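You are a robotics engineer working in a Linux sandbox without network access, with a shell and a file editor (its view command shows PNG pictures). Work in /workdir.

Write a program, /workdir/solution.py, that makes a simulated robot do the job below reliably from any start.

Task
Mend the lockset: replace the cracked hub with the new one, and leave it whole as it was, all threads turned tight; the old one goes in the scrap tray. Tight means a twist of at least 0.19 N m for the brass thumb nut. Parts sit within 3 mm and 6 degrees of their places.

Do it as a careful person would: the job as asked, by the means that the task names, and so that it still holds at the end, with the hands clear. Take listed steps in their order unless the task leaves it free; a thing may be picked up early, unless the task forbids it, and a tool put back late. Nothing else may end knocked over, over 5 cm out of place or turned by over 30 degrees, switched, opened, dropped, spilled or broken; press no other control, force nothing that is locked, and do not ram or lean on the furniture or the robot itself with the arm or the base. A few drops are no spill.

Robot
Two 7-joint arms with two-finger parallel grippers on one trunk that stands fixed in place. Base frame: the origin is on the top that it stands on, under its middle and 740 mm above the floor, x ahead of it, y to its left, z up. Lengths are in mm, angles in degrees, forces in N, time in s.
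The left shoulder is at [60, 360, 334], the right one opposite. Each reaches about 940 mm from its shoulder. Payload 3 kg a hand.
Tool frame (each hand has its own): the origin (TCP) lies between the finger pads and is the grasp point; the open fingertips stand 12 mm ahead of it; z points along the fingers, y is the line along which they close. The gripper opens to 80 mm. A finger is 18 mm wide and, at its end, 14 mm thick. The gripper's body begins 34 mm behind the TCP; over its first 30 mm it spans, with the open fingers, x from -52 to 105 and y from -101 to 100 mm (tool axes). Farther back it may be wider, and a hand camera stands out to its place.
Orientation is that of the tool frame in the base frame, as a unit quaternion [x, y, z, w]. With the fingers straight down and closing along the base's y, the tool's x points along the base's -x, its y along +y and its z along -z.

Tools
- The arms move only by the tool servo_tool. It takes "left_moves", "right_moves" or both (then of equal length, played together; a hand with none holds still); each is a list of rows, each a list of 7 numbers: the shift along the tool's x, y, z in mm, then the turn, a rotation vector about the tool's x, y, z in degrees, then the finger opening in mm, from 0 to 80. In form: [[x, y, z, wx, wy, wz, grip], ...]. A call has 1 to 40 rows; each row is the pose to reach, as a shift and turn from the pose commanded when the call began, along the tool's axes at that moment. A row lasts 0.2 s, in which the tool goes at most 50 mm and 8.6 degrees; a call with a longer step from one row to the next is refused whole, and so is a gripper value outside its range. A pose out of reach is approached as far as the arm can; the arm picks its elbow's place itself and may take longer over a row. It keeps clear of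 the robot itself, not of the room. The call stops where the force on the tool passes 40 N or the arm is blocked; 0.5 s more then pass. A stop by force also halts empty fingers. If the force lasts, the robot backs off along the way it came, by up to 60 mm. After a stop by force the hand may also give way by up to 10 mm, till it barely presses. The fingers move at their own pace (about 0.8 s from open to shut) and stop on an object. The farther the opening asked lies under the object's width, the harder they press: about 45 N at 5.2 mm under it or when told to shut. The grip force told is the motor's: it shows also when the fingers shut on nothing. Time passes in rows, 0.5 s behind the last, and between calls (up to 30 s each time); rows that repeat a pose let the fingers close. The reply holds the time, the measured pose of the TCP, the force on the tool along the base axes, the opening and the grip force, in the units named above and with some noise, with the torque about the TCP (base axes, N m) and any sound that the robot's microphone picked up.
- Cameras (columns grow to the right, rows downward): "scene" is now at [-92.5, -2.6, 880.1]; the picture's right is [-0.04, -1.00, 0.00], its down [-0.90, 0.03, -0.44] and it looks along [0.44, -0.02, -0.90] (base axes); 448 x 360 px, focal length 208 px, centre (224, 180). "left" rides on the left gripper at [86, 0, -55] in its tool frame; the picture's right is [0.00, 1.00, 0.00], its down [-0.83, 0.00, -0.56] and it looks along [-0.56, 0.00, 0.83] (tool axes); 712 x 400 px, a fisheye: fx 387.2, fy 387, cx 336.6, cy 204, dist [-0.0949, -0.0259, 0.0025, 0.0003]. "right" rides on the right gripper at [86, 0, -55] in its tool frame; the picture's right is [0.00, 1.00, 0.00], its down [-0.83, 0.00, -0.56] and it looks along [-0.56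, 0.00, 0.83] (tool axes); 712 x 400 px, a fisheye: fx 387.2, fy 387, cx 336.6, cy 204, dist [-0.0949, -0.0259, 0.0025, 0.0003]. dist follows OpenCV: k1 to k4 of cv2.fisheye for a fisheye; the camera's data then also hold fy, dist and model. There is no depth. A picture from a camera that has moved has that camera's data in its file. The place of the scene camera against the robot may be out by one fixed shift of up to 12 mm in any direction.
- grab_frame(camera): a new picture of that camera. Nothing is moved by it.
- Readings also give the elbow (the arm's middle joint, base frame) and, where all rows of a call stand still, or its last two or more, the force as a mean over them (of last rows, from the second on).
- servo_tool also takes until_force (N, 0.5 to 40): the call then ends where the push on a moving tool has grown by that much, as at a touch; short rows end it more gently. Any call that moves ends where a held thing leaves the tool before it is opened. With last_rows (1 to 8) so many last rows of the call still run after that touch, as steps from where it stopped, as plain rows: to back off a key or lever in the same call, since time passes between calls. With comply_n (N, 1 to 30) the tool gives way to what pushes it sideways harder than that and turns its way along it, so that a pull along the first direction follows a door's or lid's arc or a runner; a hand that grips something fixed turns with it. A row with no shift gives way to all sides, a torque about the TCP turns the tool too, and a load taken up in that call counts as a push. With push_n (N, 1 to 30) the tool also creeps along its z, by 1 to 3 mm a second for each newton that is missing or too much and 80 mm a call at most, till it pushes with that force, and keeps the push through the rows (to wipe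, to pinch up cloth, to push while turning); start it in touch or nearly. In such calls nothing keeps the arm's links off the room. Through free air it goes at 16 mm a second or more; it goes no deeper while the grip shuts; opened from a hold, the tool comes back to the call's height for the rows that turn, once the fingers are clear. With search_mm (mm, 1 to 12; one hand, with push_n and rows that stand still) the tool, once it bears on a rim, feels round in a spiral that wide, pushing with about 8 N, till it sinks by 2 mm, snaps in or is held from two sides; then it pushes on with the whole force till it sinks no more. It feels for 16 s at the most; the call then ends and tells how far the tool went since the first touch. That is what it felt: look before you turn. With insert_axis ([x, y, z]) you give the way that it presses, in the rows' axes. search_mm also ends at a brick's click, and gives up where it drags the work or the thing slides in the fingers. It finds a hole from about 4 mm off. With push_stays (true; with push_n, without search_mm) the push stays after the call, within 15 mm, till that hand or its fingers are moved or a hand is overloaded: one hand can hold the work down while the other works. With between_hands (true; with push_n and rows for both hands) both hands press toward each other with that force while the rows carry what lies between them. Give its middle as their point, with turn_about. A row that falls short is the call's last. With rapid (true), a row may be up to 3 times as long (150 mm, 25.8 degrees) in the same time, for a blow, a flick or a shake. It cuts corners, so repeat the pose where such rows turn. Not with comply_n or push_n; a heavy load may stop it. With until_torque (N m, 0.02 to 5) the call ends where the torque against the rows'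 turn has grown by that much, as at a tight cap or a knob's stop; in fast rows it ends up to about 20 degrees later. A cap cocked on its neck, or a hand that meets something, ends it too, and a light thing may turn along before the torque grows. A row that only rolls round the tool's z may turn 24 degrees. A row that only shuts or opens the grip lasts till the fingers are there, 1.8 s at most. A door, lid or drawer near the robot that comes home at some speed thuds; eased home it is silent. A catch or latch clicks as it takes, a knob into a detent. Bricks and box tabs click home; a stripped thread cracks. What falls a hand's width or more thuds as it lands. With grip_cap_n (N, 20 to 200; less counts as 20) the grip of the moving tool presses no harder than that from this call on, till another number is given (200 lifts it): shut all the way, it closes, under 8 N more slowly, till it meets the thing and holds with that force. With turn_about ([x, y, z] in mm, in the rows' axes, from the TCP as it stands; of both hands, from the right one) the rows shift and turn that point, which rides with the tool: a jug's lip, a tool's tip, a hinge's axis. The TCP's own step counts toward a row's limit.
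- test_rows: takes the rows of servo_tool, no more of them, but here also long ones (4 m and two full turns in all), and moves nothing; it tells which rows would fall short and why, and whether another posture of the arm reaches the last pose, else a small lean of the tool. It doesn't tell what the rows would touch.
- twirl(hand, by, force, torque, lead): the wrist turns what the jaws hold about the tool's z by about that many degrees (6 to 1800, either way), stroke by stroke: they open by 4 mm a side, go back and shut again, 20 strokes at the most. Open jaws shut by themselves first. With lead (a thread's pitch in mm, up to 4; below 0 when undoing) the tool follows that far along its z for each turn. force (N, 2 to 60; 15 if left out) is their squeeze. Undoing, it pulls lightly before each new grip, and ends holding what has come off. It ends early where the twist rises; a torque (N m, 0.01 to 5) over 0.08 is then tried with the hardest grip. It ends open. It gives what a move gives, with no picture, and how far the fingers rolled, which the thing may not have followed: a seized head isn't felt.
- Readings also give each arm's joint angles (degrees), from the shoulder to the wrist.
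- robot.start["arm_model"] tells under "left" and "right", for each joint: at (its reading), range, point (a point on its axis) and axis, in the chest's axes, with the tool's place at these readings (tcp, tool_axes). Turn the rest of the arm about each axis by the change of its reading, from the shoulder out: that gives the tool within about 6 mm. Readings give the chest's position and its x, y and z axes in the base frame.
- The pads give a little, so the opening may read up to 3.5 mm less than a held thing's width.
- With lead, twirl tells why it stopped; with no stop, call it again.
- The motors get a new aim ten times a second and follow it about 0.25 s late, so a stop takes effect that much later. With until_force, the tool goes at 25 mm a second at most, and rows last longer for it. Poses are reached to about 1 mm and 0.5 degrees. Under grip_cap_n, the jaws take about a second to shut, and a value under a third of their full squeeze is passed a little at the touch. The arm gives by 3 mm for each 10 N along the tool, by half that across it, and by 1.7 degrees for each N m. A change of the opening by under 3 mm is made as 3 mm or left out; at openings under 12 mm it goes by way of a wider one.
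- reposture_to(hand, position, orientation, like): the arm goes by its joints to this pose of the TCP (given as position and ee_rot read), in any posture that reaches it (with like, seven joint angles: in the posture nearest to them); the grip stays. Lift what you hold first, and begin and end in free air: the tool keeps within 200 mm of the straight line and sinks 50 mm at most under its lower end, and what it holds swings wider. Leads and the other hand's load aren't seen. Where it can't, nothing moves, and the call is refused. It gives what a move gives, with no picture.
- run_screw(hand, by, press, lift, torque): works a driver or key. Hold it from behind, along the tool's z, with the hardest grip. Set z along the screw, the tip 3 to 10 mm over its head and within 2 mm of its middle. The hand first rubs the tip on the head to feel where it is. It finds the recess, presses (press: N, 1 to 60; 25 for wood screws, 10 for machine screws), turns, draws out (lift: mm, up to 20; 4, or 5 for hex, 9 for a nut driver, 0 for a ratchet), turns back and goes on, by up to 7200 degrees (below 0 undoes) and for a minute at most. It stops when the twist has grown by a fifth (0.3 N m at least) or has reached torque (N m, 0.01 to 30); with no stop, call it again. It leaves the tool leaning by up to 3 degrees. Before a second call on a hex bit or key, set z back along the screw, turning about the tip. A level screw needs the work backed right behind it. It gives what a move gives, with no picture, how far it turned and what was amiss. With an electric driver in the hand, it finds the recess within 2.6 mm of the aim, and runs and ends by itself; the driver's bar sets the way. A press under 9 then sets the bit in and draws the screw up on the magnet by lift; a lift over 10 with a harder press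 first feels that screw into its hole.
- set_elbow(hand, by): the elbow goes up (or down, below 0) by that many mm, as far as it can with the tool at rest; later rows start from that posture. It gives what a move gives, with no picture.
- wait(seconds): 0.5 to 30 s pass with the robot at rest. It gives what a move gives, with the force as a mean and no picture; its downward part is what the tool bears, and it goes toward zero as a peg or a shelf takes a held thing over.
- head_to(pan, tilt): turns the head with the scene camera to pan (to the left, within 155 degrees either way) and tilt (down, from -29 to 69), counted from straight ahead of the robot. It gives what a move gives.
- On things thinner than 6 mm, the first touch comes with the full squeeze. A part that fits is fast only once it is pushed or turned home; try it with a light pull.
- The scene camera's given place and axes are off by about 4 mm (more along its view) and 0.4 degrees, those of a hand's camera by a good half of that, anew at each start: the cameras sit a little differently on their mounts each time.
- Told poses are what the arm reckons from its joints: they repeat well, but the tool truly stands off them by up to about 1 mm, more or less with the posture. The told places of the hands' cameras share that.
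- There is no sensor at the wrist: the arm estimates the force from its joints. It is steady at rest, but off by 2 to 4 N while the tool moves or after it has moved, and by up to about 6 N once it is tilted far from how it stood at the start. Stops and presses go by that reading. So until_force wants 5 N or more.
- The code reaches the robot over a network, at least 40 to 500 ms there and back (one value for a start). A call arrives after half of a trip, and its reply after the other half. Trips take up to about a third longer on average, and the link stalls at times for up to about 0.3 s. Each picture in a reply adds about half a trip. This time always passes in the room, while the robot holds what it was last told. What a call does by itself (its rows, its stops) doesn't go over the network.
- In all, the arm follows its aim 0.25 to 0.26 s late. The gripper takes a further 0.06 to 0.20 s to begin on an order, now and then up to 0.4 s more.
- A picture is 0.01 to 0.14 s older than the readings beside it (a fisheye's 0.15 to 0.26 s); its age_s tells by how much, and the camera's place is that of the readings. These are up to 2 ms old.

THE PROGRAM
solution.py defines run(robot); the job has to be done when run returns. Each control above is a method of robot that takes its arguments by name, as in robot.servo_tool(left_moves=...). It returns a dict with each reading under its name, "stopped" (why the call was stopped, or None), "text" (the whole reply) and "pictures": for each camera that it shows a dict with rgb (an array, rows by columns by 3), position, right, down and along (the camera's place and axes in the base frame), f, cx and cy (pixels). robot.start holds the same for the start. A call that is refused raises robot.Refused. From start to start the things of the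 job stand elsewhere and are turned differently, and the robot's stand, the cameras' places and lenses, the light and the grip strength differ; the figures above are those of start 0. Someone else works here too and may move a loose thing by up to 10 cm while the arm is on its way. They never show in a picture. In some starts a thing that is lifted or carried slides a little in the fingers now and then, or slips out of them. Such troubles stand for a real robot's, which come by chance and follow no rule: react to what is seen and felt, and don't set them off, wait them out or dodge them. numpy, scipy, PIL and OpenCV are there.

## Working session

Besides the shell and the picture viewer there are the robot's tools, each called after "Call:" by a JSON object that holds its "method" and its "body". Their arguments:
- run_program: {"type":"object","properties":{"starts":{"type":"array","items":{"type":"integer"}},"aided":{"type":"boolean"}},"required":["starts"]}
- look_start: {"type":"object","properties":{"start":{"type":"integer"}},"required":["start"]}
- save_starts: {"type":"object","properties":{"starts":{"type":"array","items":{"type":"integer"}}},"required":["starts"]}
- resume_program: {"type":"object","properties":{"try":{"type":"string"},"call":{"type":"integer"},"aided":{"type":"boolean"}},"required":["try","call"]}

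Start 0 reads:
time_s: 0.0
left_position: [581.8, 385.5, 334.5]
left_ee_rot: [0.0, 1.0, 0.0, 0.0]
left_force: [0.1, 0.0, -0.1]
left_wrist_torque: [0.01, 0.01, -0.01]
left_gripper_width: 79.9
left_grip_force: 0.0
left_joint angles: [-3.4, -4.3, 0.6, 123.3, 0.1, 61.0, -2.9]
left_elbow: [118.9, 363.0, 655.0]
right_position: [667.6, -144.6, 374.1]
right_ee_rot: [0.0, 1.0, 0.0, 0.0]
right_force: [0.0, -0.1, 0.1]
right_wrist_torque: [0.02, 0.02, -0.02]
right_gripper_width: 79.9
right_grip_force: 0.1
right_joint angles: [14.3, 15.8, 6.1, 91.4, -1.8, 72.8, 20.6]
right_elbow: [218.0, -311.0, 616.1]
chest position: [-0.2, -0.0, 334.1]
chest axes: [[1.0, 0.0, 0.0], [0.0, 1.0, 0.0], [0.0, 0.0, 1.0]]
head pan, tilt: [-2.2, 64.1]
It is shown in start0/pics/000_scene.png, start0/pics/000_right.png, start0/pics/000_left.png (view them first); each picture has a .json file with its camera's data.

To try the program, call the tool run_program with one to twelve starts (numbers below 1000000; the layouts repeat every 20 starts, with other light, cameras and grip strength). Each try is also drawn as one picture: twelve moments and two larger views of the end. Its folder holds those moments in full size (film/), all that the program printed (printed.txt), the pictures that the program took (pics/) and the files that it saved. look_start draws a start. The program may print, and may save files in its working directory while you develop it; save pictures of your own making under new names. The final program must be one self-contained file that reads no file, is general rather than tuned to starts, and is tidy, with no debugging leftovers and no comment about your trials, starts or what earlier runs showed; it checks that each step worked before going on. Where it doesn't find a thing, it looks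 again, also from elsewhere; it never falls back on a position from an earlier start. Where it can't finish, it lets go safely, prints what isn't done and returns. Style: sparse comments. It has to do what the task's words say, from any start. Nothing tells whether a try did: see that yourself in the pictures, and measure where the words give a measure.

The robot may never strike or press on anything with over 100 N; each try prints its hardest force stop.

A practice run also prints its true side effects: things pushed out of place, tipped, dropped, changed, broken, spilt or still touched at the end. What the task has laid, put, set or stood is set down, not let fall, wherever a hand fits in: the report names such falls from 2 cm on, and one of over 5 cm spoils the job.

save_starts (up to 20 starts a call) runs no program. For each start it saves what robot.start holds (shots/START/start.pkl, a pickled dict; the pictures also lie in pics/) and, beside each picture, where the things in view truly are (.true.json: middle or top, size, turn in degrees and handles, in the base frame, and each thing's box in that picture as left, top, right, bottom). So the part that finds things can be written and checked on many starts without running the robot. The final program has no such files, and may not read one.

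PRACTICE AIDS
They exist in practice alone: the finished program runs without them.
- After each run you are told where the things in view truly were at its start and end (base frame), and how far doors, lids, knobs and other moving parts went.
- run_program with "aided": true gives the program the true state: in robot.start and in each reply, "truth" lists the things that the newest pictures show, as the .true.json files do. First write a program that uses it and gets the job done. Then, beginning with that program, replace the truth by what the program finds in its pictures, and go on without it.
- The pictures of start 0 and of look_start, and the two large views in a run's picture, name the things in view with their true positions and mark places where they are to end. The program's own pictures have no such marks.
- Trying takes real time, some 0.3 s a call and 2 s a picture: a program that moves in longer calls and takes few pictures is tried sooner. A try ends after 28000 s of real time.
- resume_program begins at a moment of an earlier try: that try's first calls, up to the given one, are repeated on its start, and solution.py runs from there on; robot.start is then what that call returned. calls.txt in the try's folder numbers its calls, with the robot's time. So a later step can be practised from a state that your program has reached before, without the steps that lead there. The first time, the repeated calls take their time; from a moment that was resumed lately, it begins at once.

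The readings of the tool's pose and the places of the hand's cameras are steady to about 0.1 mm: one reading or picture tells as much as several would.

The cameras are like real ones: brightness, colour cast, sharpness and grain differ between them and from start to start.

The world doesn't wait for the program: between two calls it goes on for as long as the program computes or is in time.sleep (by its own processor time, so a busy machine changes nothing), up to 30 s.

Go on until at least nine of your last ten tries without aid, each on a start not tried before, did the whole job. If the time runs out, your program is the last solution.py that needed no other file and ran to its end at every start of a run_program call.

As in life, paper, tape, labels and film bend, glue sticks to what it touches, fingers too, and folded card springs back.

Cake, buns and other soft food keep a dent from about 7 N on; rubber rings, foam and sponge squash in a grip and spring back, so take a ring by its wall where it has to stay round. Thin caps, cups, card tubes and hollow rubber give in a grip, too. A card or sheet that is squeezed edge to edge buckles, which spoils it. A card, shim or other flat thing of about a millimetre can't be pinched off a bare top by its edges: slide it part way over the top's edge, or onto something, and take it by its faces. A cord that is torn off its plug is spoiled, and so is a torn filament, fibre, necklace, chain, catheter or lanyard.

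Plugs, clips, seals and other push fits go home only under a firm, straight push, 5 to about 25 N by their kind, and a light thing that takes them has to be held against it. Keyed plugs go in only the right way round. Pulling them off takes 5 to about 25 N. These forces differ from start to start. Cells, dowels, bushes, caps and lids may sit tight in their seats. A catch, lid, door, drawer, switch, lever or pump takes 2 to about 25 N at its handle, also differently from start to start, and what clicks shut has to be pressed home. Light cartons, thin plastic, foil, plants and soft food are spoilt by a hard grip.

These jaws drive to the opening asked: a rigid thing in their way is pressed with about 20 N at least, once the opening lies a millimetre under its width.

```bash
cd /workdir; ls -laR . | head -50; cat start0/pics/*.json; nproc; free -g; python3 -c "import sys,cv2,numpy,scipy;print(sys.version,cv2.__version__,numpy.__version__,scipy.__version__)"
```

```text
.:
total 16
drwxr-xr-x  4 agent agent 4096 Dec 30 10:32 .
drwxr-xr-x 22 root  root  4096 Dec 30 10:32 ..
drwxr-xr-x  2 agent agent 4096 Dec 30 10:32 pics
drwxr-xr-x  3 agent agent 4096 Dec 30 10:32 start0

./pics:
total 8
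drwxr-xr-x 2 agent agent 4096 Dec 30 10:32 .
drwxr-xr-x 4 agent agent 4096 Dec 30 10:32 ..

./start0:
total 12
drwxr-xr-x 3 agent agent 4096 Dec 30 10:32 .
drwxr-xr-x 4 agent agent 4096 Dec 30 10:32 ..
drwxr-xr-x 2 agent agent 4096 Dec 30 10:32 pics

./start0/pics:
total 1052
drwxr-xr-x 2 agent agent   4096 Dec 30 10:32 .
drwxr-xr-x 3 agent agent   4096 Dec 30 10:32 ..
-rw-r--r-- 1 agent agent    270 Jan  1  1970 000_left.json
-rw-r--r-- 1 agent agent 412147 Jan  1  1970 000_left.png
-rw-r--r-- 1 agent agent    272 Jan  1  1970 000_right.json
-rw-r--r-- 1 agent agent 380277 Jan  1  1970 000_right.png
-rw-r--r-- 1 agent agent    194 Jan  1  1970 000_scene.json
-rw-r--r-- 1 agent agent 259694 Jan  1  1970 000_scene.png
{"position": [495.1, 386.3, 388.8], "right": [0.0004, 1.0, -0.0006], "down": [0.8273, 0.0001, 0.5618], "along": [0.5618, -0.0008, -0.8273], "f": 387.2, "cx": 336.6, "cy": 204.0, "fy": 387.0, "dist": [-0.0949, -0.0259, 0.0025, 0.0003], "model": "fisheye", "age_s": 0.208}{"position": [582.4, -145.3, 430.4], "right": [0.0009, 1.0, -0.0003], "down": [0.8273, -0.0006, 0.5617], "along": [0.5617, -0.0008, -0.8273], "f": 387.2, "cx": 336.6, "cy": 204.0, "fy": 387.0, "dist": [-0.0949, -0.0259, 0.0025, 0.0003], "model": "fisheye", "age_s": 0.155}{"position": [-92.5, -2.6, 880.1], "right": [-0.0381, -0.9993, 0.0], "down": [-0.8987, 0.0343, -0.4372], "along": [0.4369, -0.0167, -0.8993], "f": 207.8, "cx": 224.0, "cy": 180.0, "age_s": 0.11}2
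               total        used        free      shared  buff/cache   available
Mem:               3           0           3           0           0           3
Swap:              0           0           0
3.13.15 (main, Aug  5 2026, 12:25:43) [GCC 15.3.0] 4.12.0 2.3.5 1.16.1
```

View /workdir/start0/pics/000_scene.png

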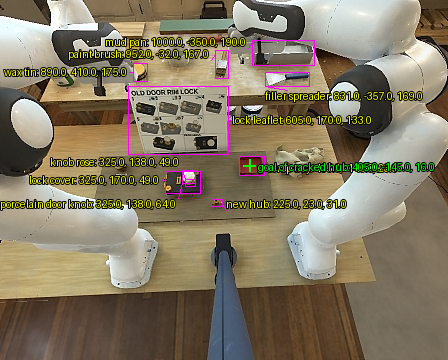

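View /workdir/start0/pics/000_right.png

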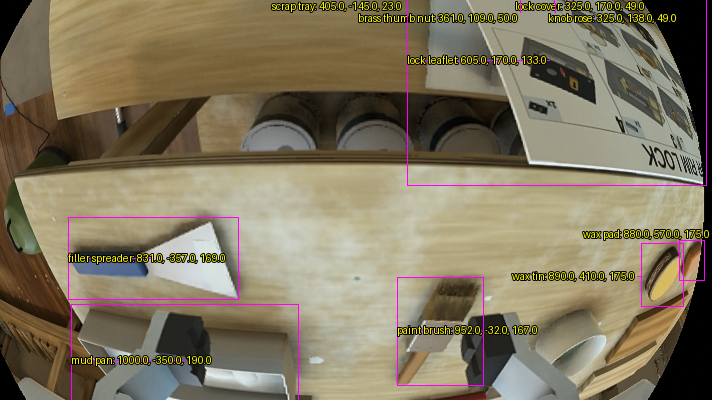

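View /workdir/start0/pics/000_left.png

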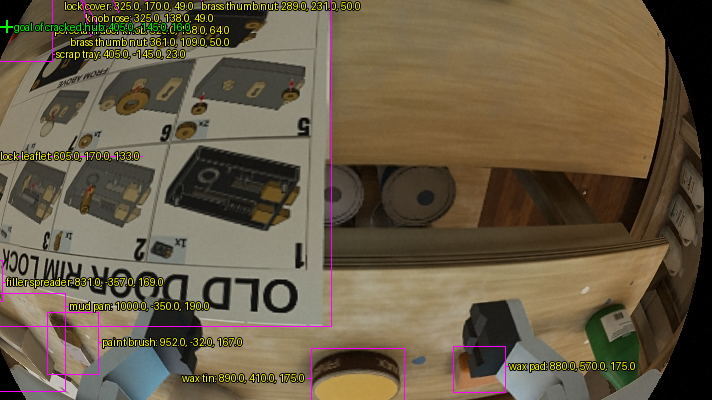

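Call:
{"method": "save_starts", "body": {"starts": [0,1,2,3,4,5,6,7,8,9,10,11,12,13,14,15,16,17,18,19]}}

```text
shots/0: start.pkl, pics/000_scene.true.json, pics/000_right.true.json, pics/000_left.true.json
shots/1: start.pkl, pics/000_scene.true.json, pics/000_right.true.json, pics/000_left.true.json
shots/2: start.pkl, pics/000_scene.true.json, pics/000_right.true.json, pics/000_left.true.json
shots/3: start.pkl, pics/000_scene.true.json, pics/000_right.true.json, pics/000_left.true.json
shots/4: start.pkl, pics/000_scene.true.json, pics/000_right.true.json, pics/000_left.true.json
shots/5: start.pkl, pics/000_scene.true.json, pics/000_right.true.json, pics/000_left.true.json
shots/6: start.pkl, pics/000_scene.true.json, pics/000_right.true.json, pics/000_left.true.json
shots/7: start.pkl, pics/000_scene.true.json, pics/000_right.true.json, pics/000_left.true.json
shots/8: start.pkl, pics/000_scene.true.json, pics/000_right.true.json, pics/000_left.true.json
shots/9: start.pkl, pics/000_scene.true.json, pics/000_right.true.json, pics/000_left.true.json
shots/10: start.pkl, pics/000_scene.true.json, pics/000_right.true.json, pics/000_left.true.json
shots/11: start.pkl, pics/000_scene.true.json, pics/000_right.true.json, pics/000_left.true.json
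shots/12: start.pkl, pics/000_scene.true.json, pics/000_right.true.json, pics/000_left.true.json
shots/13: start.pkl, pics/000_scene.true.json, pics/000_right.true.json, pics/000_left.true.json
shots/14: start.pkl, pics/000_scene.true.json, pics/000_right.true.json, pics/000_left.true.json
shots/15: start.pkl, pics/000_scene.true.json, pics/000_right.true.json, pics/000_left.true.json
shots/16: start.pkl, pics/000_scene.true.json, pics/000_right.true.json, pics/000_left.true.json
shots/17: start.pkl, pics/000_scene.true.json, pics/000_right.true.json, pics/000_left.true.json
shots/18: start.pkl, pics/000_scene.true.json, pics/000_right.true.json, pics/000_left.true.json
shots/19: start.pkl, pics/000_scene.true.json, pics/000_right.true.json, pics/000_left.true.json
```

```bash
cd /workdir; ls -R shots | head -30; cat shots/0/pics/*scene.true.json
```

```text
shots:
0
1
10
11
12
13
14
15
16
17
18
19
2
3
4
5
6
7
8
9

shots/0:
pics
start.pkl

shots/0/pics:
000_left.json
000_left.png
000_left.true.json
{"time_s": 0.0, "things": [{"name": "new hub", "centre": [225.0, 23.0, 31.0], "size": [19.0, 48.0, 38.0], "yaw": -175.0, "tilt": 0, "foot_top_z": [12.0, 50.0], "box": [211, 199, 222, 206]}, {"name": "lock cover", "centre": [325.0, 170.0, 49.0], "size": [150.0, 100.0, 17.0], "yaw": -90.0, "tilt": 0, "foot_top_z": [40.0, 57.0], "box": [165, 171, 200, 193]}, {"name": "knob rose", "centre": [325.0, 138.0, 49.0], "size": [46.0, 46.0, 12.0], "yaw": -90.0, "tilt": 0, "foot_top_z": [43.0, 56.0], "box": [185, 179, 195, 186]}, {"name": "porcelain door knob", "centre": [325.0, 138.0, 64.0], "size": [54.0, 54.0, 82.0], "yaw": -90.0, "tilt": 0, "foot_top_z": [24.0, 105.0], "box": [182, 170, 195, 183]}, {"name": "brass thumb nut", "centre": [289.0, 231.0, 50.0], "size": [25.0, 25.0, 14.0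], "yaw": -90.0, "tilt": 0, "foot_top_z": [43.0, 57.0]}, {"name": "brass thumb nut", "centre": [361.0, 109.0, 50.0], "size": [25.0, 25.0, 14.0], "yaw": -90.0, "tilt": 0, "foot_top_z": [43.0, 57.0]}, {"name": "scrap tray", "top": [405.0, -145.0, 16.0], "size": [98.0, 78.0], "yaw": -90.0}, {"name": "lock leaflet", "centre": [605.0, 170.0, 133.0], "size": [420.0, 193.0, 265.0], "yaw": -90.0, "tilt": 0, "foot_top_z": [0.0, 265.0], "box": [128, 86, 228, 154]}, {"name": "wax tin", "centre": [890.0, 410.0, 175.0], "size": [100.0, 100.0, 30.0], "yaw": 90.0, "tilt": 0, "foot_top_z": [160.0, 190.0], "box": [133, 63, 147, 81]}, {"name": "filler spreader", "centre": [831.0, -357.0, 169.0], "size": [215.0, 100.0, 18.0], "yaw": 95.0, "tilt": 0, "foot_top_z": [160.0, 178.0], "box": [265, 72, 309, 86]}, {"name": "paint brush", "centre": [952.0, -32.0, 167.0], "size": [215.0, 50.0, 14.0], "yaw": 170.0, "tilt": 0, "foot_top_z": [160.0, 174.0], "box": [215, 50, 228, 78]}, {"name": "wax pad", "centre": [880.0, 570.0, 175.0], "corners": [[847.0, 602.0, 178.0], [860.0, 528.0, 179.0], [913.0, 538.0, 179.0], [900.0, 612.0, 179.0]], "top_z": 190.0}, {"name": "mud pan", "centre": [1000.0, -350.0, 190.0], "size": [300.0, 120.0, 60.0], "yaw": 90.0, "tilt": 0, "foot_top_z": [160.0, 220.0], "box": [252, 40, 314, 65]}, {"name": "scrap tray", "centre": [405.0, -145.0, 23.0], "size": [110.0, 90.0, 22.0], "yaw": -90.0, "tilt": 0, "foot_top_z": [12.0, 34.0], "box": [239, 156, 264, 175]}]}
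```

```bash
cd /workdir; cat > dump.py <<'E'
import json,pickle,glob
import numpy as np
for s in range(20):
    d=pickle.load(open(f'shots/{s}/start.pkl','rb'))
    if s==0:
        for k,v in d.items():
            if k!='pictures': print(k,':',v)
        print({k:{a:(b.shape if hasattr(b,'shape') else b) for a,b in v.items()} for k,v in d['pictures'].items()})
    th={}
    for c in ['scene','left','right']:
        for t in json.load(open(f'shots/{s}/pics/000_{c}.true.json'))['things']:
            if 'centre' in t: th[(t['name'],tuple(t['centre']))]=t
    print('---',s,d['left_position'],d['right_position'],d['head pan, tilt'],d['pictures']['scene']['position'],d['pictures']['scene']['f'])
    for (n,c),t in th.items():
        if any(w in n for w in ['hub','lock','knob','nut','scrap']): print('   ',n,c,t['size'],t['yaw'],t['foot_top_z'])
    print('    others',[(n,c) for (n,c) in th if not any(w in n for w in ['hub','lock','knob','nut','scrap'])])
E
python3 dump.py
```

```text
stopped : None
text : time_s: 0.0
left_position: [581.8, 385.5, 334.5]
left_ee_rot: [0.0, 1.0, 0.0, 0.0]
left_force: [0.1, 0.0, -0.1]
left_wrist_torque: [0.01, 0.01, -0.01]
left_gripper_width: 79.9
left_grip_force: 0.0
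left_joint angles: [-3.4, -4.3, 0.6, 123.3, 0.1, 61.0, -2.9]
left_elbow: [118.9, 363.0, 655.0]
right_position: [667.6, -144.6, 374.1]
right_ee_rot: [0.0, 1.0, 0.0, 0.0]
right_force: [0.0, -0.1, 0.1]
right_wrist_torque: [0.02, 0.02, -0.02]
right_gripper_width: 79.9
right_grip_force: 0.1
right_joint angles: [14.3, 15.8, 6.1, 91.4, -1.8, 72.8, 20.6]
right_elbow: [218.0, -311.0, 616.1]
chest position: [-0.2, -0.0, 334.1]
chest axes: [[1.0, 0.0, 0.0], [0.0, 1.0, 0.0], [0.0, 0.0, 1.0]]
head pan, tilt: [-2.2, 64.1]
time_s : 0.0
left_position : [581.8, 385.5, 334.5]
left_ee_rot : [0.0, 1.0, 0.0, 0.0]
left_force : [0.1, 0.0, -0.1]
left_wrist_torque : [0.01, 0.01, -0.01]
left_gripper_width : 79.9
left_grip_force : 0.0
left_joint angles : [-3.4, -4.3, 0.6, 123.3, 0.1, 61.0, -2.9]
left_elbow : [118.9, 363.0, 655.0]
right_position : [667.6, -144.6, 374.1]
right_ee_rot : [0.0, 1.0, 0.0, 0.0]
right_force : [0.0, -0.1, 0.1]
right_wrist_torque : [0.02, 0.02, -0.02]
right_gripper_width : 79.9
right_grip_force : 0.1
right_joint angles : [14.3, 15.8, 6.1, 91.4, -1.8, 72.8, 20.6]
right_elbow : [218.0, -311.0, 616.1]
chest position : [-0.2, -0.0, 334.1]
chest axes : [[1.0, 0.0, 0.0], [0.0, 1.0, 0.0], [0.0, 0.0, 1.0]]
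head pan, tilt : [-2.2, 64.1]
arm_model : {'left': {'at': [-3.42, -4.29, 0.6, 123.27, 0.11, 61.01, -2.88], 'range': [[-164.0, 164.0], [-99.0, 99.0], [-164.0, 164.0], [6.0, 174.0], [-164.0, 164.0], [-33.0, 179.0], [-209.0, 119.0]], 'point': [[60.0, 360.0, 0.0], [60.0, 360.0, 0.0], [36.4, 358.6, 315.2], [118.6, 362.6, 321.3], [494.0, 381.3, 207.4], [494.0, 381.3, 207.4], [581.9, 385.6, 100.5]], 'axis': [[0.0, 0.0, -1.0], [-0.0597, 0.9982, 0.0], [0.0746, 0.0045, -0.9972], [-0.0493, 0.9988, 0.0008], [-0.8737, -0.0435, 0.4845], [-0.0502, 0.9987, -0.0009], [-0.0002, 0.0008, 1.0]], 'slides': [False, False, False, False, False, False, False], 'tcp': [581.9, 385.5, 0.5], 'tool_axes': [[-1.0, 0.0, -0.0002], [0.0, 1.0, -0.0008], [0.0002, -0.0008, -1.0]]}, 'right': {'at': [14.26, 15.85, 6.06, 91.41, -1.75, 72.84, 20.65], 'range': [[-164.0, 164.0], [-99.0, 99.0], [-164.0, 164.0], [6.0, 174.0], [-164.0, 164.0], [-33.0, 179.0], [-209.0, 119.0]], 'point': [[60.0, -360.0, 0.0], [60.0, -360.0, 0.0], [143.6, -338.7, 304.0], [218.0, -310.9, 281.6], [585.1, -175.6, 247.1], [585.1, -175.6, 247.1], [667.5, -144.6, 140.0]], 'axis': [[0.0, 0.0, 1.0], [-0.2463, 0.9692, 0.0], [0.2647, 0.0673, 0.962], [-0.3433, 0.9388, 0.0288], [0.8944, 0.3361, -0.2952], [-0.3519, 0.936, -0.0004], [0.0, -0.0004, -1.0]], 'slides': [False, False, False, False, False, False, False], 'tcp': [667.5, -144.7, 40.0], 'tool_axes': [[-1.0, 0.0008, 0.0], [0.0008, 1.0, -0.0004], [0.0, -0.0004, -1.0]]}}
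{'scene': {'position': (3,), 'right': (3,), 'down': (3,), 'along': (3,), 'f': 207.8, 'cx': 224.0, 'cy': 180.0, 'age_s': 0.11, 'rgb': (360, 448, 3)}, 'right': {'position': (3,), 'right': (3,), 'down': (3,), 'along': (3,), 'f': 387.2, 'cx': 336.6, 'cy': 204.0, 'fy': 387.0, 'dist': (4,), 'model': 'fisheye', 'age_s': 0.155, 'rgb': (400, 712, 3)}, 'left': {'position': (3,), 'right': (3,), 'down': (3,), 'along': (3,), 'f': 387.2, 'cx': 336.6, 'cy': 204.0, 'fy': 387.0, 'dist': (4,), 'model': 'fisheye', 'age_s': 0.208, 'rgb': (400, 712, 3)}}
--- 0 [581.8, 385.5, 334.5] [667.6, -144.6, 374.1] [-2.2, 64.1] [-92.5  -2.6 880.1] 207.8
    new hub (225.0, 23.0, 31.0) [19.0, 48.0, 38.0] -175.0 [12.0, 50.0]
    lock cover (325.0, 170.0, 49.0) [150.0, 100.0, 17.0] -90.0 [40.0, 57.0]
    knob rose (325.0, 138.0, 49.0) [46.0, 46.0, 12.0] -90.0 [43.0, 56.0]
    porcelain door knob (325.0, 138.0, 64.0) [54.0, 54.0, 82.0] -90.0 [24.0, 105.0]
    brass thumb nut (289.0, 231.0, 50.0) [25.0, 25.0, 14.0] -90.0 [43.0, 57.0]
    brass thumb nut (361.0, 109.0, 50.0) [25.0, 25.0, 14.0] -90.0 [43.0, 57.0]
    lock leaflet (605.0, 170.0, 133.0) [420.0, 193.0, 265.0] -90.0 [0.0, 265.0]
    scrap tray (405.0, -145.0, 23.0) [110.0, 90.0, 22.0] -90.0 [12.0, 34.0]
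    others [('wax tin', (890.0, 410.0, 175.0)), ('filler spreader', (831.0, -357.0, 169.0)), ('paint brush', (952.0, -32.0, 167.0)), ('wax pad', (880.0, 570.0, 175.0)), ('mud pan', (1000.0, -350.0, 190.0))]
--- 1 [579.6, 238.0, 344.5] [602.5, -190.8, 381.0] [-5.5, 62.0] [-89.8  -6.8 882.6] 215.4
    new hub (346.0, 214.0, 31.0) [19.0, 48.0, 38.0] 4.0 [12.0, 50.0]
    lock cover (375.0, 70.0, 49.0) [150.0, 100.0, 17.0] -90.0 [40.0, 57.0]
    knob rose (375.0, 38.0, 49.0) [46.0, 46.0, 12.0] -90.0 [43.0, 56.0]
    porcelain door knob (375.0, 38.0, 64.0) [54.0, 54.0, 82.0] -90.0 [24.0, 105.0]
    brass thumb nut (339.0, 131.0, 50.0) [25.0, 25.0, 14.0] -90.0 [43.0, 57.0]
    brass thumb nut (411.0, 9.0, 50.0) [25.0, 25.0, 14.0] -90.0 [43.0, 57.0]
    lock leaflet (655.0, 70.0, 133.0) [420.0, 193.0, 265.0] -90.0 [0.0, 265.0]
    lock case (375.0, 78.0, 34.0) [167.0, 100.0, 43.0] -90.0 [12.0, 55.0]
    lock work board (375.0, 70.0, 24.0) [800.0, 340.0, 48.0] -90.0 [0.0, 48.0]
    scrap tray (372.0, -228.0, 23.0) [110.0, 90.0, 22.0] 41.0 [12.0, 34.0]
    others [('wax tin', (940.0, 310.0, 175.0)), ('paint brush', (1002.0, -132.0, 167.0))]
--- 2 [522.7, 225.6, 320.1] [528.4, -133.5, 282.8] [-1.4, 59.2] [-85.7  -1.8 886.1] 170.7
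    new hub (358.0, -132.0, 31.0) [19.0, 48.0, 38.0] -146.0 [12.0, 50.0]
    lock cover (375.0, 120.0, 49.0) [150.0, 100.0, 17.0] -90.0 [40.0, 57.0]
    knob rose (375.0, 88.0, 49.0) [46.0, 46.0, 12.0] -90.0 [43.0, 56.0]
    porcelain door knob (375.0, 88.0, 64.0) [54.0, 54.0, 82.0] -90.0 [24.0, 105.0]
    brass thumb nut (339.0, 181.0, 50.0) [25.0, 25.0, 14.0] -90.0 [43.0, 57.0]
    brass thumb nut (411.0, 59.0, 50.0) [25.0, 25.0, 14.0] -90.0 [43.0, 57.0]
    scrap tray (455.0, -195.0, 23.0) [110.0, 90.0, 22.0] -90.0 [12.0, 34.0]
    lock leaflet (655.0, 120.0, 133.0) [420.0, 193.0, 265.0] -90.0 [0.0, 265.0]
    lock case (375.0, 129.0, 34.0) [167.0, 100.0, 43.0] -90.0 [12.0, 55.0]
    lock work board (375.0, 120.0, 24.0) [800.0, 340.0, 48.0] -90.0 [0.0, 48.0]
    others [('drop cloth', (479.0, -439.0, 25.0))]
--- 3 [548.9, 247.3, 390.4] [566.6, -125.7, 315.0] [5.9, 62.6] [-90.7   7.1 881.8] 185.1
    new hub (280.0, -17.0, 31.0) [19.0, 48.0, 38.0] 159.0 [12.0, 50.0]
    lock cover (375.0, 120.0, 49.0) [150.0, 100.0, 17.0] -90.0 [40.0, 57.0]
    knob rose (375.0, 88.0, 49.0) [46.0, 46.0, 12.0] -90.0 [43.0, 56.0]
    porcelain door knob (375.0, 88.0, 64.0) [54.0, 54.0, 82.0] -90.0 [24.0, 105.0]
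    brass thumb nut (339.0, 181.0, 50.0) [25.0, 25.0, 14.0] -90.0 [43.0, 57.0]
    brass thumb nut (411.0, 59.0, 50.0) [25.0, 25.0, 14.0] -90.0 [43.0, 57.0]
    scrap tray (391.0, -163.0, 23.0) [110.0, 90.0, 22.0] -169.0 [12.0, 34.0]
    lock leaflet (655.0, 120.0, 133.0) [420.0, 193.0, 265.0] -90.0 [0.0, 265.0]
    lock case (375.0, 128.0, 34.0) [167.0, 100.0, 43.0] -90.0 [12.0, 55.0]
    lock work board (375.0, 120.0, 24.0) [800.0, 340.0, 48.0] -90.0 [0.0, 48.0]
    others [('drop cloth', (478.0, -440.0, 25.0)), ('paint brush', (1002.0, -82.0, 167.0))]
--- 4 [505.9, 441.1, 287.6] [484.9, -21.3, 299.6] [5.0, 63.5] [-91.8   6.  880.8] 172.5
    new hub (255.0, 56.0, 31.0) [19.0, 48.0, 38.0] 36.0 [12.0, 50.0]
    lock cover (375.0, 220.0, 49.0) [150.0, 100.0, 17.0] -90.0 [40.0, 57.0]
    knob rose (375.0, 188.0, 49.0) [46.0, 46.0, 12.0] -90.0 [43.0, 56.0]
    porcelain door knob (375.0, 188.0, 64.0) [54.0, 54.0, 82.0] -90.0 [24.0, 105.0]
    brass thumb nut (339.0, 281.0, 50.0) [25.0, 25.0, 14.0] -90.0 [43.0, 57.0]
    brass thumb nut (411.0, 159.0, 50.0) [25.0, 25.0, 14.0] -90.0 [43.0, 57.0]
    scrap tray (382.0, -54.0, 23.0) [110.0, 90.0, 22.0] -4.0 [12.0, 34.0]
    lock leaflet (655.0, 220.0, 133.0) [420.0, 193.0, 265.0] -90.0 [0.0, 265.0]
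    lock case (375.0, 228.0, 34.0) [167.0, 100.0, 43.0] -90.0 [12.0, 55.0]
    lock work board (375.0, 220.0, 24.0) [800.0, 340.0, 48.0] -90.0 [0.0, 48.0]
    others [('drop cloth', (478.0, -340.0, 25.0)), ('wax tin', (940.0, 460.0, 175.0))]
--- 5 [452.2, 244.5, 343.8] [631.8, -283.6, 335.3] [5.6, 59.2] [-86.    7.2 886.2] 172.5
    new hub (219.0, -61.0, 31.0) [19.0, 48.0, 38.0] -142.0 [12.0, 50.0]
    lock cover (325.0, 70.0, 49.0) [150.0, 100.0, 17.0] -90.0 [40.0, 57.0]
    knob rose (325.0, 38.0, 49.0) [46.0, 46.0, 12.0] -90.0 [43.0, 56.0]
    porcelain door knob (325.0, 38.0, 64.0) [54.0, 54.0, 82.0] -90.0 [24.0, 105.0]
    brass thumb nut (289.0, 131.0, 50.0) [25.0, 25.0, 14.0] -90.0 [43.0, 57.0]
    brass thumb nut (361.0, 9.0, 50.0) [25.0, 25.0, 14.0] -90.0 [43.0, 57.0]
    lock leaflet (608.0, 108.0, 133.0) [420.0, 193.0, 265.0] -91.0 [0.0, 265.0]
    lock case (325.0, 79.0, 34.0) [167.0, 100.0, 43.0] -90.0 [12.0, 55.0]
    lock work board (325.0, 70.0, 24.0) [800.0, 340.0, 48.0] -90.0 [0.0, 48.0]
    others [('filler spreader', (831.0, -457.0, 169.0)), ('paint brush', (952.0, -132.0, 167.0)), ('drop cloth', (429.0, -489.0, 25.0)), ('mud pan', (1000.0, -450.0, 190.0))]
--- 6 [497.5, 194.2, 282.9] [600.4, -294.7, 384.1] [-6.5, 59.9] [-87.1  -8.2 885.2] 179.0
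    new hub (345.0, -61.0, 31.0) [19.0, 48.0, 38.0] -99.0 [12.0, 50.0]
    lock cover (375.0, 70.0, 49.0) [150.0, 100.0, 17.0] -90.0 [40.0, 57.0]
    knob rose (375.0, 38.0, 49.0) [46.0, 46.0, 12.0] -90.0 [43.0, 56.0]
    porcelain door knob (375.0, 38.0, 64.0) [54.0, 54.0, 82.0] -90.0 [24.0, 105.0]
    brass thumb nut (339.0, 131.0, 50.0) [25.0, 25.0, 14.0] -90.0 [43.0, 57.0]
    brass thumb nut (411.0, 9.0, 50.0) [25.0, 25.0, 14.0] -90.0 [43.0, 57.0]
    lock leaflet (658.0, 91.0, 133.0) [420.0, 193.0, 265.0] -90.0 [0.0, 265.0]
    lock case (375.0, 78.0, 34.0) [167.0, 100.0, 43.0] -90.0 [12.0, 55.0]
    lock work board (375.0, 70.0, 24.0) [800.0, 340.0, 48.0] -90.0 [0.0, 48.0]
    scrap tray (455.0, -245.0, 23.0) [110.0, 90.0, 22.0] -90.0 [12.0, 34.0]
    others [('filler spreader', (881.0, -457.0, 169.0)), ('drop cloth', (478.0, -490.0, 25.0))]
--- 7 [468.4, 275.2, 292.4] [668.4, -113.1, 323.4] [5.5, 60.7] [-88.    7.  884.2] 174.1
    new hub (320.0, -2.0, 31.0) [19.0, 48.0, 38.0] 16.0 [12.0, 50.0]
    lock cover (375.0, 170.0, 49.0) [150.0, 100.0, 17.0] -90.0 [40.0, 57.0]
    knob rose (375.0, 138.0, 49.0) [46.0, 46.0, 12.0] -90.0 [43.0, 56.0]
    porcelain door knob (375.0, 138.0, 64.0) [54.0, 54.0, 82.0] -90.0 [24.0, 105.0]
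    brass thumb nut (339.0, 231.0, 50.0) [25.0, 25.0, 14.0] -90.0 [43.0, 57.0]
    brass thumb nut (411.0, 109.0, 50.0) [25.0, 25.0, 14.0] -90.0 [43.0, 57.0]
    lock case (375.0, 178.0, 34.0) [167.0, 100.0, 43.0] -90.0 [12.0, 55.0]
    lock leaflet (659.0, 157.0, 133.0) [420.0, 193.0, 265.0] -89.0 [0.0, 265.0]
    lock work board (375.0, 170.0, 24.0) [800.0, 340.0, 48.0] -90.0 [0.0, 48.0]
    scrap tray (455.0, -145.0, 23.0) [110.0, 90.0, 22.0] -90.0 [12.0, 34.0]
    others [('paint brush', (1002.0, -32.0, 167.0)), ('filler spreader', (881.0, -357.0, 169.0)), ('drop cloth', (478.0, -390.0, 25.0))]
--- 8 [563.2, 389.4, 334.1] [578.1, -161.5, 339.6] [-1.5, 60.4] [-87.3  -1.9 884.6] 221.3
    new hub (322.0, -12.0, 31.0) [19.0, 48.0, 38.0] 95.0 [12.0, 50.0]
    lock cover (375.0, 170.0, 49.0) [150.0, 100.0, 17.0] -90.0 [40.0, 57.0]
    knob rose (375.0, 138.0, 49.0) [46.0, 46.0, 12.0] -90.0 [43.0, 56.0]
    porcelain door knob (375.0, 138.0, 64.0) [54.0, 54.0, 82.0] -90.0 [24.0, 105.0]
    brass thumb nut (339.0, 231.0, 50.0) [25.0, 25.0, 14.0] -90.0 [43.0, 57.0]
    brass thumb nut (411.0, 109.0, 50.0) [25.0, 25.0, 14.0] -90.0 [43.0, 57.0]
    scrap tray (455.0, -145.0, 23.0) [110.0, 90.0, 22.0] -90.0 [12.0, 34.0]
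    lock leaflet (655.0, 170.0, 133.0) [420.0, 193.0, 265.0] -90.0 [0.0, 265.0]
    lock case (375.0, 178.0, 34.0) [167.0, 100.0, 43.0] -90.0 [12.0, 55.0]
    lock work board (375.0, 170.0, 24.0) [800.0, 340.0, 48.0] -90.0 [0.0, 48.0]
    others [('drop cloth', (478.0, -390.0, 25.0)), ('wax tin', (940.0, 410.0, 175.0)), ('filler spreader', (881.0, -357.0, 169.0)), ('wax pad', (930.0, 570.0, 175.0))]
--- 9 [471.0, 479.9, 296.0] [485.2, -2.2, 382.5] [11.3, 60.8] [-89.3  14.2 884.1] 187.7
    new hub (335.0, 94.0, 31.0) [19.0, 48.0, 38.0] 107.0 [12.0, 50.0]
    lock cover (375.0, 220.0, 49.0) [150.0, 100.0, 17.0] -90.0 [40.0, 57.0]
    knob rose (375.0, 188.0, 49.0) [46.0, 46.0, 12.0] -90.0 [43.0, 56.0]
    porcelain door knob (375.0, 188.0, 64.0) [54.0, 54.0, 82.0] -90.0 [24.0, 105.0]
    brass thumb nut (339.0, 281.0, 50.0) [25.0, 25.0, 14.0] -90.0 [43.0, 57.0]
    brass thumb nut (411.0, 159.0, 50.0) [25.0, 25.0, 14.0] -90.0 [43.0, 57.0]
    scrap tray (455.0, -95.0, 23.0) [110.0, 90.0, 22.0] -90.0 [12.0, 34.0]
    lock leaflet (655.0, 220.0, 133.0) [420.0, 193.0, 265.0] -90.0 [0.0, 265.0]
    lock case (375.0, 229.0, 34.0) [167.0, 100.0, 43.0] -90.0 [12.0, 55.0]
    lock work board (375.0, 220.0, 24.0) [800.0, 340.0, 48.0] -90.0 [0.0, 48.0]
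    others []
--- 10 [512.4, 144.0, 338.1] [519.6, -199.8, 347.4] [-8.9, 62.3] [-90.7 -10.9 882.3] 193.5
    new hub (360.0, -150.0, 31.0) [19.0, 48.0, 38.0] -31.0 [12.0, 50.0]
    lock cover (325.0, 70.0, 49.0) [150.0, 100.0, 17.0] -90.0 [40.0, 57.0]
    knob rose (325.0, 38.0, 49.0) [46.0, 46.0, 12.0] -90.0 [43.0, 56.0]
    porcelain door knob (325.0, 38.0, 64.0) [54.0, 54.0, 82.0] -90.0 [24.0, 105.0]
    brass thumb nut (289.0, 131.0, 50.0) [25.0, 25.0, 14.0] -90.0 [43.0, 57.0]
    brass thumb nut (361.0, 9.0, 50.0) [25.0, 25.0, 14.0] -90.0 [43.0, 57.0]
    lock leaflet (613.0, -13.0, 133.0) [420.0, 193.0, 265.0] -91.0 [0.0, 265.0]
    scrap tray (405.0, -245.0, 23.0) [110.0, 90.0, 22.0] -90.0 [12.0, 34.0]
    lock case (325.0, 78.0, 34.0) [167.0, 100.0, 43.0] -90.0 [12.0, 55.0]
    lock work board (325.0, 70.0, 24.0) [800.0, 340.0, 48.0] -90.0 [0.0, 48.0]
    others [('wax tin', (890.0, 310.0, 175.0)), ('drop cloth', (428.0, -490.0, 25.0))]
--- 11 [592.6, 326.8, 387.3] [610.4, -140.4, 295.6] [6.5, 60.1] [-87.3   8.3 885. ] 174.1
    new hub (357.0, -116.0, 31.0) [19.0, 48.0, 38.0] 57.0 [12.0, 50.0]
    lock cover (375.0, 170.0, 49.0) [150.0, 100.0, 17.0] -90.0 [40.0, 57.0]
    knob rose (375.0, 138.0, 49.0) [46.0, 46.0, 12.0] -90.0 [43.0, 56.0]
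    porcelain door knob (375.0, 138.0, 64.0) [54.0, 54.0, 82.0] -90.0 [24.0, 105.0]
    brass thumb nut (339.0, 231.0, 50.0) [25.0, 25.0, 14.0] -90.0 [43.0, 57.0]
    brass thumb nut (411.0, 109.0, 50.0) [25.0, 25.0, 14.0] -90.0 [43.0, 57.0]
    scrap tray (455.0, -145.0, 23.0) [110.0, 90.0, 22.0] -90.0 [12.0, 34.0]
    lock leaflet (655.0, 170.0, 133.0) [420.0, 193.0, 265.0] -90.0 [0.0, 265.0]
    lock case (375.0, 178.0, 34.0) [167.0, 100.0, 43.0] -90.0 [12.0, 55.0]
    others [('filler spreader', (881.0, -357.0, 169.0)), ('drop cloth', (478.0, -390.0, 25.0)), ('paint brush', (1002.0, -32.0, 167.0)), ('wax tin', (940.0, 410.0, 175.0))]
--- 12 [487.9, 229.2, 360.1] [595.9, -225.6, 286.5] [1.2, 61.7] [-89.1   1.6 883. ] 206.7
    new hub (297.0, -13.0, 31.0) [19.0, 48.0, 38.0] 9.0 [12.0, 50.0]
    lock cover (375.0, 120.0, 49.0) [150.0, 100.0, 17.0] -90.0 [40.0, 57.0]
    knob rose (375.0, 88.0, 49.0) [46.0, 46.0, 12.0] -90.0 [43.0, 56.0]
    porcelain door knob (375.0, 88.0, 64.0) [54.0, 54.0, 82.0] -90.0 [24.0, 105.0]
    brass thumb nut (339.0, 181.0, 50.0) [25.0, 25.0, 14.0] -90.0 [43.0, 57.0]
    brass thumb nut (411.0, 59.0, 50.0) [25.0, 25.0, 14.0] -90.0 [43.0, 57.0]
    scrap tray (455.0, -195.0, 23.0) [110.0, 90.0, 22.0] -90.0 [12.0, 34.0]
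    lock leaflet (655.0, 120.0, 133.0) [420.0, 193.0, 265.0] -90.0 [0.0, 265.0]
    lock case (375.0, 128.0, 34.0) [167.0, 100.0, 43.0] -90.0 [12.0, 55.0]
    lock work board (375.0, 120.0, 24.0) [800.0, 340.0, 48.0] -90.0 [0.0, 48.0]
    others [('drop cloth', (478.0, -440.0, 25.0)), ('filler spreader', (881.0, -407.0, 169.0)), ('paint brush', (1002.0, -82.0, 167.0))]
--- 13 [494.8, 390.3, 350.1] [682.2, -41.5, 323.1] [8.3, 65.0] [-94.3   9.5 879. ] 187.7
    new hub (217.0, 26.0, 31.0) [19.0, 48.0, 38.0] 102.0 [12.0, 50.0]
    lock cover (325.0, 170.0, 49.0) [150.0, 100.0, 17.0] -90.0 [40.0, 57.0]
    knob rose (325.0, 138.0, 49.0) [46.0, 46.0, 12.0] -90.0 [43.0, 56.0]
    porcelain door knob (325.0, 138.0, 64.0) [54.0, 54.0, 82.0] -90.0 [24.0, 105.0]
    brass thumb nut (289.0, 231.0, 50.0) [25.0, 25.0, 14.0] -90.0 [43.0, 57.0]
    brass thumb nut (361.0, 109.0, 50.0) [25.0, 25.0, 14.0] -90.0 [43.0, 57.0]
    lock leaflet (605.0, 170.0, 133.0) [420.0, 193.0, 265.0] -90.0 [0.0, 265.0]
    lock case (325.0, 179.0, 34.0) [167.0, 100.0, 43.0] -90.0 [12.0, 55.0]
    scrap tray (405.0, -145.0, 23.0) [110.0, 90.0, 22.0] -90.0 [12.0, 34.0]
    lock work board (325.0, 170.0, 24.0) [800.0, 340.0, 48.0] -90.0 [0.0, 48.0]
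    others [('paint brush', (952.0, -32.0, 167.0)), ('filler spreader', (831.0, -357.0, 169.0)), ('paint pot', (990.0, 200.0, 190.0)), ('wax tin', (890.0, 410.0, 175.0))]
--- 14 [481.9, 201.4, 330.8] [663.8, -168.3, 295.9] [4.4, 62.1] [-89.8   5.3 882.4] 219.9
    new hub (390.0, -91.0, 31.0) [19.0, 48.0, 38.0] 124.0 [12.0, 50.0]
    lock cover (325.0, 120.0, 49.0) [150.0, 100.0, 17.0] -90.0 [40.0, 57.0]
    knob rose (325.0, 88.0, 49.0) [46.0, 46.0, 12.0] -90.0 [43.0, 56.0]
    porcelain door knob (325.0, 88.0, 64.0) [54.0, 54.0, 82.0] -90.0 [24.0, 105.0]
    brass thumb nut (289.0, 181.0, 50.0) [25.0, 25.0, 14.0] -90.0 [43.0, 57.0]
    brass thumb nut (361.0, 59.0, 50.0) [25.0, 25.0, 14.0] -90.0 [43.0, 57.0]
    lock leaflet (605.0, 120.0, 133.0) [420.0, 193.0, 265.0] -90.0 [0.0, 265.0]
    lock case (325.0, 128.0, 34.0) [167.0, 100.0, 43.0] -90.0 [12.0, 55.0]
    lock work board (325.0, 120.0, 24.0) [800.0, 340.0, 48.0] -90.0 [0.0, 48.0]
    scrap tray (405.0, -195.0, 23.0) [110.0, 90.0, 22.0] -90.0 [12.0, 34.0]
    others [('paint brush', (952.0, -82.0, 167.0)), ('filler spreader', (831.0, -407.0, 169.0)), ('mud pan', (1000.0, -400.0, 190.0))]
--- 15 [565.6, 405.2, 295.5] [604.6, -107.9, 323.6] [3.0, 60.0] [-86.9   3.8 885.1] 191.2
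    new hub (334.0, 1.0, 31.0) [19.0, 48.0, 38.0] 47.0 [12.0, 50.0]
    lock cover (375.0, 170.0, 49.0) [150.0, 100.0, 17.0] -90.0 [40.0, 57.0]
    knob rose (375.0, 138.0, 49.0) [46.0, 46.0, 12.0] -90.0 [43.0, 56.0]
    porcelain door knob (375.0, 138.0, 64.0) [54.0, 54.0, 82.0] -90.0 [24.0, 105.0]
    brass thumb nut (339.0, 231.0, 50.0) [25.0, 25.0, 14.0] -90.0 [43.0, 57.0]
    brass thumb nut (411.0, 109.0, 50.0) [25.0, 25.0, 14.0] -90.0 [43.0, 57.0]
    scrap tray (455.0, -145.0, 23.0) [110.0, 90.0, 22.0] -90.0 [12.0, 34.0]
    lock leaflet (664.0, 148.0, 133.0) [420.0, 193.0, 265.0] -90.0 [0.0, 265.0]
    lock case (375.0, 178.0, 34.0) [167.0, 100.0, 43.0] -90.0 [12.0, 55.0]
    lock work board (375.0, 170.0, 24.0) [800.0, 340.0, 48.0] -90.0 [0.0, 48.0]
    others [('wax tin', (940.0, 410.0, 175.0)), ('wax pad', (930.0, 570.0, 175.0)), ('paint brush', (1002.0, -32.0, 167.0)), ('filler spreader', (881.0, -357.0, 169.0)), ('drop cloth', (478.0, -390.0, 25.0))]
--- 16 [458.1, 259.9, 309.2] [596.5, -126.6, 360.7] [-13.1, 59.8] [-88.4 -16.7 885.4] 171.1
    new hub (284.0, 3.0, 31.0) [19.0, 48.0, 38.0] -95.0 [12.0, 50.0]
    lock cover (325.0, 120.0, 49.0) [150.0, 100.0, 17.0] -90.0 [40.0, 57.0]
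    knob rose (325.0, 88.0, 49.0) [46.0, 46.0, 12.0] -90.0 [43.0, 56.0]
    porcelain door knob (325.0, 88.0, 64.0) [54.0, 54.0, 82.0] -90.0 [24.0, 105.0]
    brass thumb nut (289.0, 181.0, 50.0) [25.0, 25.0, 14.0] -90.0 [43.0, 57.0]
    brass thumb nut (361.0, 59.0, 50.0) [25.0, 25.0, 14.0] -90.0 [43.0, 57.0]
    lock leaflet (613.0, 80.0, 133.0) [420.0, 193.0, 265.0] -90.0 [0.0, 265.0]
    lock case (325.0, 128.0, 34.0) [167.0, 100.0, 43.0] -90.0 [12.0, 55.0]
    lock work board (325.0, 120.0, 24.0) [800.0, 340.0, 48.0] -90.0 [0.0, 48.0]
    scrap tray (363.0, -144.0, 23.0) [110.0, 90.0, 22.0] 106.0 [12.0, 34.0]
    others [('paint brush', (952.0, -82.0, 167.0)), ('filler spreader', (831.0, -407.0, 169.0))]
--- 17 [585.7, 340.4, 364.5] [681.8, -131.2, 288.0] [3.1, 62.7] [-90.6   3.7 881.7] 180.8
    new hub (292.0, 6.0, 31.0) [19.0, 48.0, 38.0] -118.0 [12.0, 50.0]
    lock cover (375.0, 120.0, 49.0) [150.0, 100.0, 17.0] -90.0 [40.0, 57.0]
    knob rose (375.0, 88.0, 49.0) [46.0, 46.0, 12.0] -90.0 [43.0, 56.0]
    porcelain door knob (375.0, 88.0, 64.0) [54.0, 54.0, 82.0] -90.0 [24.0, 105.0]
    brass thumb nut (339.0, 181.0, 50.0) [25.0, 25.0, 14.0] -90.0 [43.0, 57.0]
    brass thumb nut (411.0, 59.0, 50.0) [25.0, 25.0, 14.0] -90.0 [43.0, 57.0]
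    lock leaflet (658.0, 88.0, 133.0) [420.0, 193.0, 265.0] -89.0 [0.0, 265.0]
    scrap tray (350.0, -123.0, 23.0) [110.0, 90.0, 22.0] -30.0 [12.0, 34.0]
    others [('paint brush', (1002.0, -82.0, 167.0)), ('filler spreader', (881.0, -407.0, 169.0)), ('wax tin', (940.0, 360.0, 175.0)), ('wax pad', (930.0, 520.0, 175.0))]
--- 18 [508.2, 287.4, 342.8] [609.3, -179.1, 391.3] [-3.3, 59.7] [-86.4  -4.2 885.5] 229.3
    new hub (338.0, -62.0, 31.0) [19.0, 48.0, 38.0] 71.0 [12.0, 50.0]
    lock cover (375.0, 120.0, 49.0) [150.0, 100.0, 17.0] -90.0 [40.0, 57.0]
    knob rose (375.0, 88.0, 49.0) [46.0, 46.0, 12.0] -90.0 [43.0, 56.0]
    porcelain door knob (375.0, 88.0, 64.0) [54.0, 54.0, 82.0] -90.0 [24.0, 105.0]
    brass thumb nut (339.0, 181.0, 50.0) [25.0, 25.0, 14.0] -90.0 [43.0, 57.0]
    brass thumb nut (411.0, 59.0, 50.0) [25.0, 25.0, 14.0] -90.0 [43.0, 57.0]
    lock leaflet (658.0, 112.0, 133.0) [420.0, 193.0, 265.0] -91.0 [0.0, 265.0]
    lock case (375.0, 128.0, 34.0) [167.0, 100.0, 43.0] -90.0 [12.0, 55.0]
    lock work board (375.0, 120.0, 24.0) [800.0, 340.0, 48.0] -90.0 [0.0, 48.0]
    scrap tray (458.0, -92.0, 23.0) [110.0, 90.0, 22.0] -142.0 [12.0, 34.0]
    others [('filler spreader', (881.0, -407.0, 169.0)), ('paint brush', (1002.0, -82.0, 167.0))]
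--- 19 [523.0, 299.0, 339.5] [542.0, -140.1, 286.3] [3.6, 57.4] [-83.5   4.8 888.5] 210.7
    new hub (342.0, -9.0, 31.0) [19.0, 48.0, 38.0] -3.0 [12.0, 50.0]
    lock cover (375.0, 120.0, 49.0) [150.0, 100.0, 17.0] -90.0 [40.0, 57.0]
    knob rose (375.0, 88.0, 49.0) [46.0, 46.0, 12.0] -90.0 [43.0, 56.0]
    porcelain door knob (375.0, 88.0, 64.0) [54.0, 54.0, 82.0] -90.0 [24.0, 105.0]
    brass thumb nut (339.0, 181.0, 50.0) [25.0, 25.0, 14.0] -90.0 [43.0, 57.0]
    brass thumb nut (411.0, 59.0, 50.0) [25.0, 25.0, 14.0] -90.0 [43.0, 57.0]
    scrap tray (426.0, -149.0, 23.0) [110.0, 90.0, 22.0] -137.0 [12.0, 34.0]
    lock leaflet (655.0, 120.0, 133.0) [420.0, 193.0, 265.0] -90.0 [0.0, 265.0]
    lock case (375.0, 129.0, 34.0) [167.0, 100.0, 43.0] -90.0 [12.0, 55.0]
    lock work board (375.0, 120.0, 24.0) [800.0, 340.0, 48.0] -90.0 [0.0, 48.0]
    others [('drop cloth', (479.0, -439.0, 25.0))]
```

```bash
cd /workdir; mkdir -p v; python3 -c "
from PIL import Image
import pickle
ims=[pickle.load(open(f'shots/{s}/start.pkl','rb'))['pictures']['scene']['rgb'] for s in range(20)]
import numpy as np
for k in range(2):
  a=np.vstack([np.hstack(ims[k*12+i*4:k*12+i*4+4]) for i in range(3 if k==0 else 2)])
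  Image.fromarray(a).save(f'v/all{k}.png')
"
```

```text
(no output)
```

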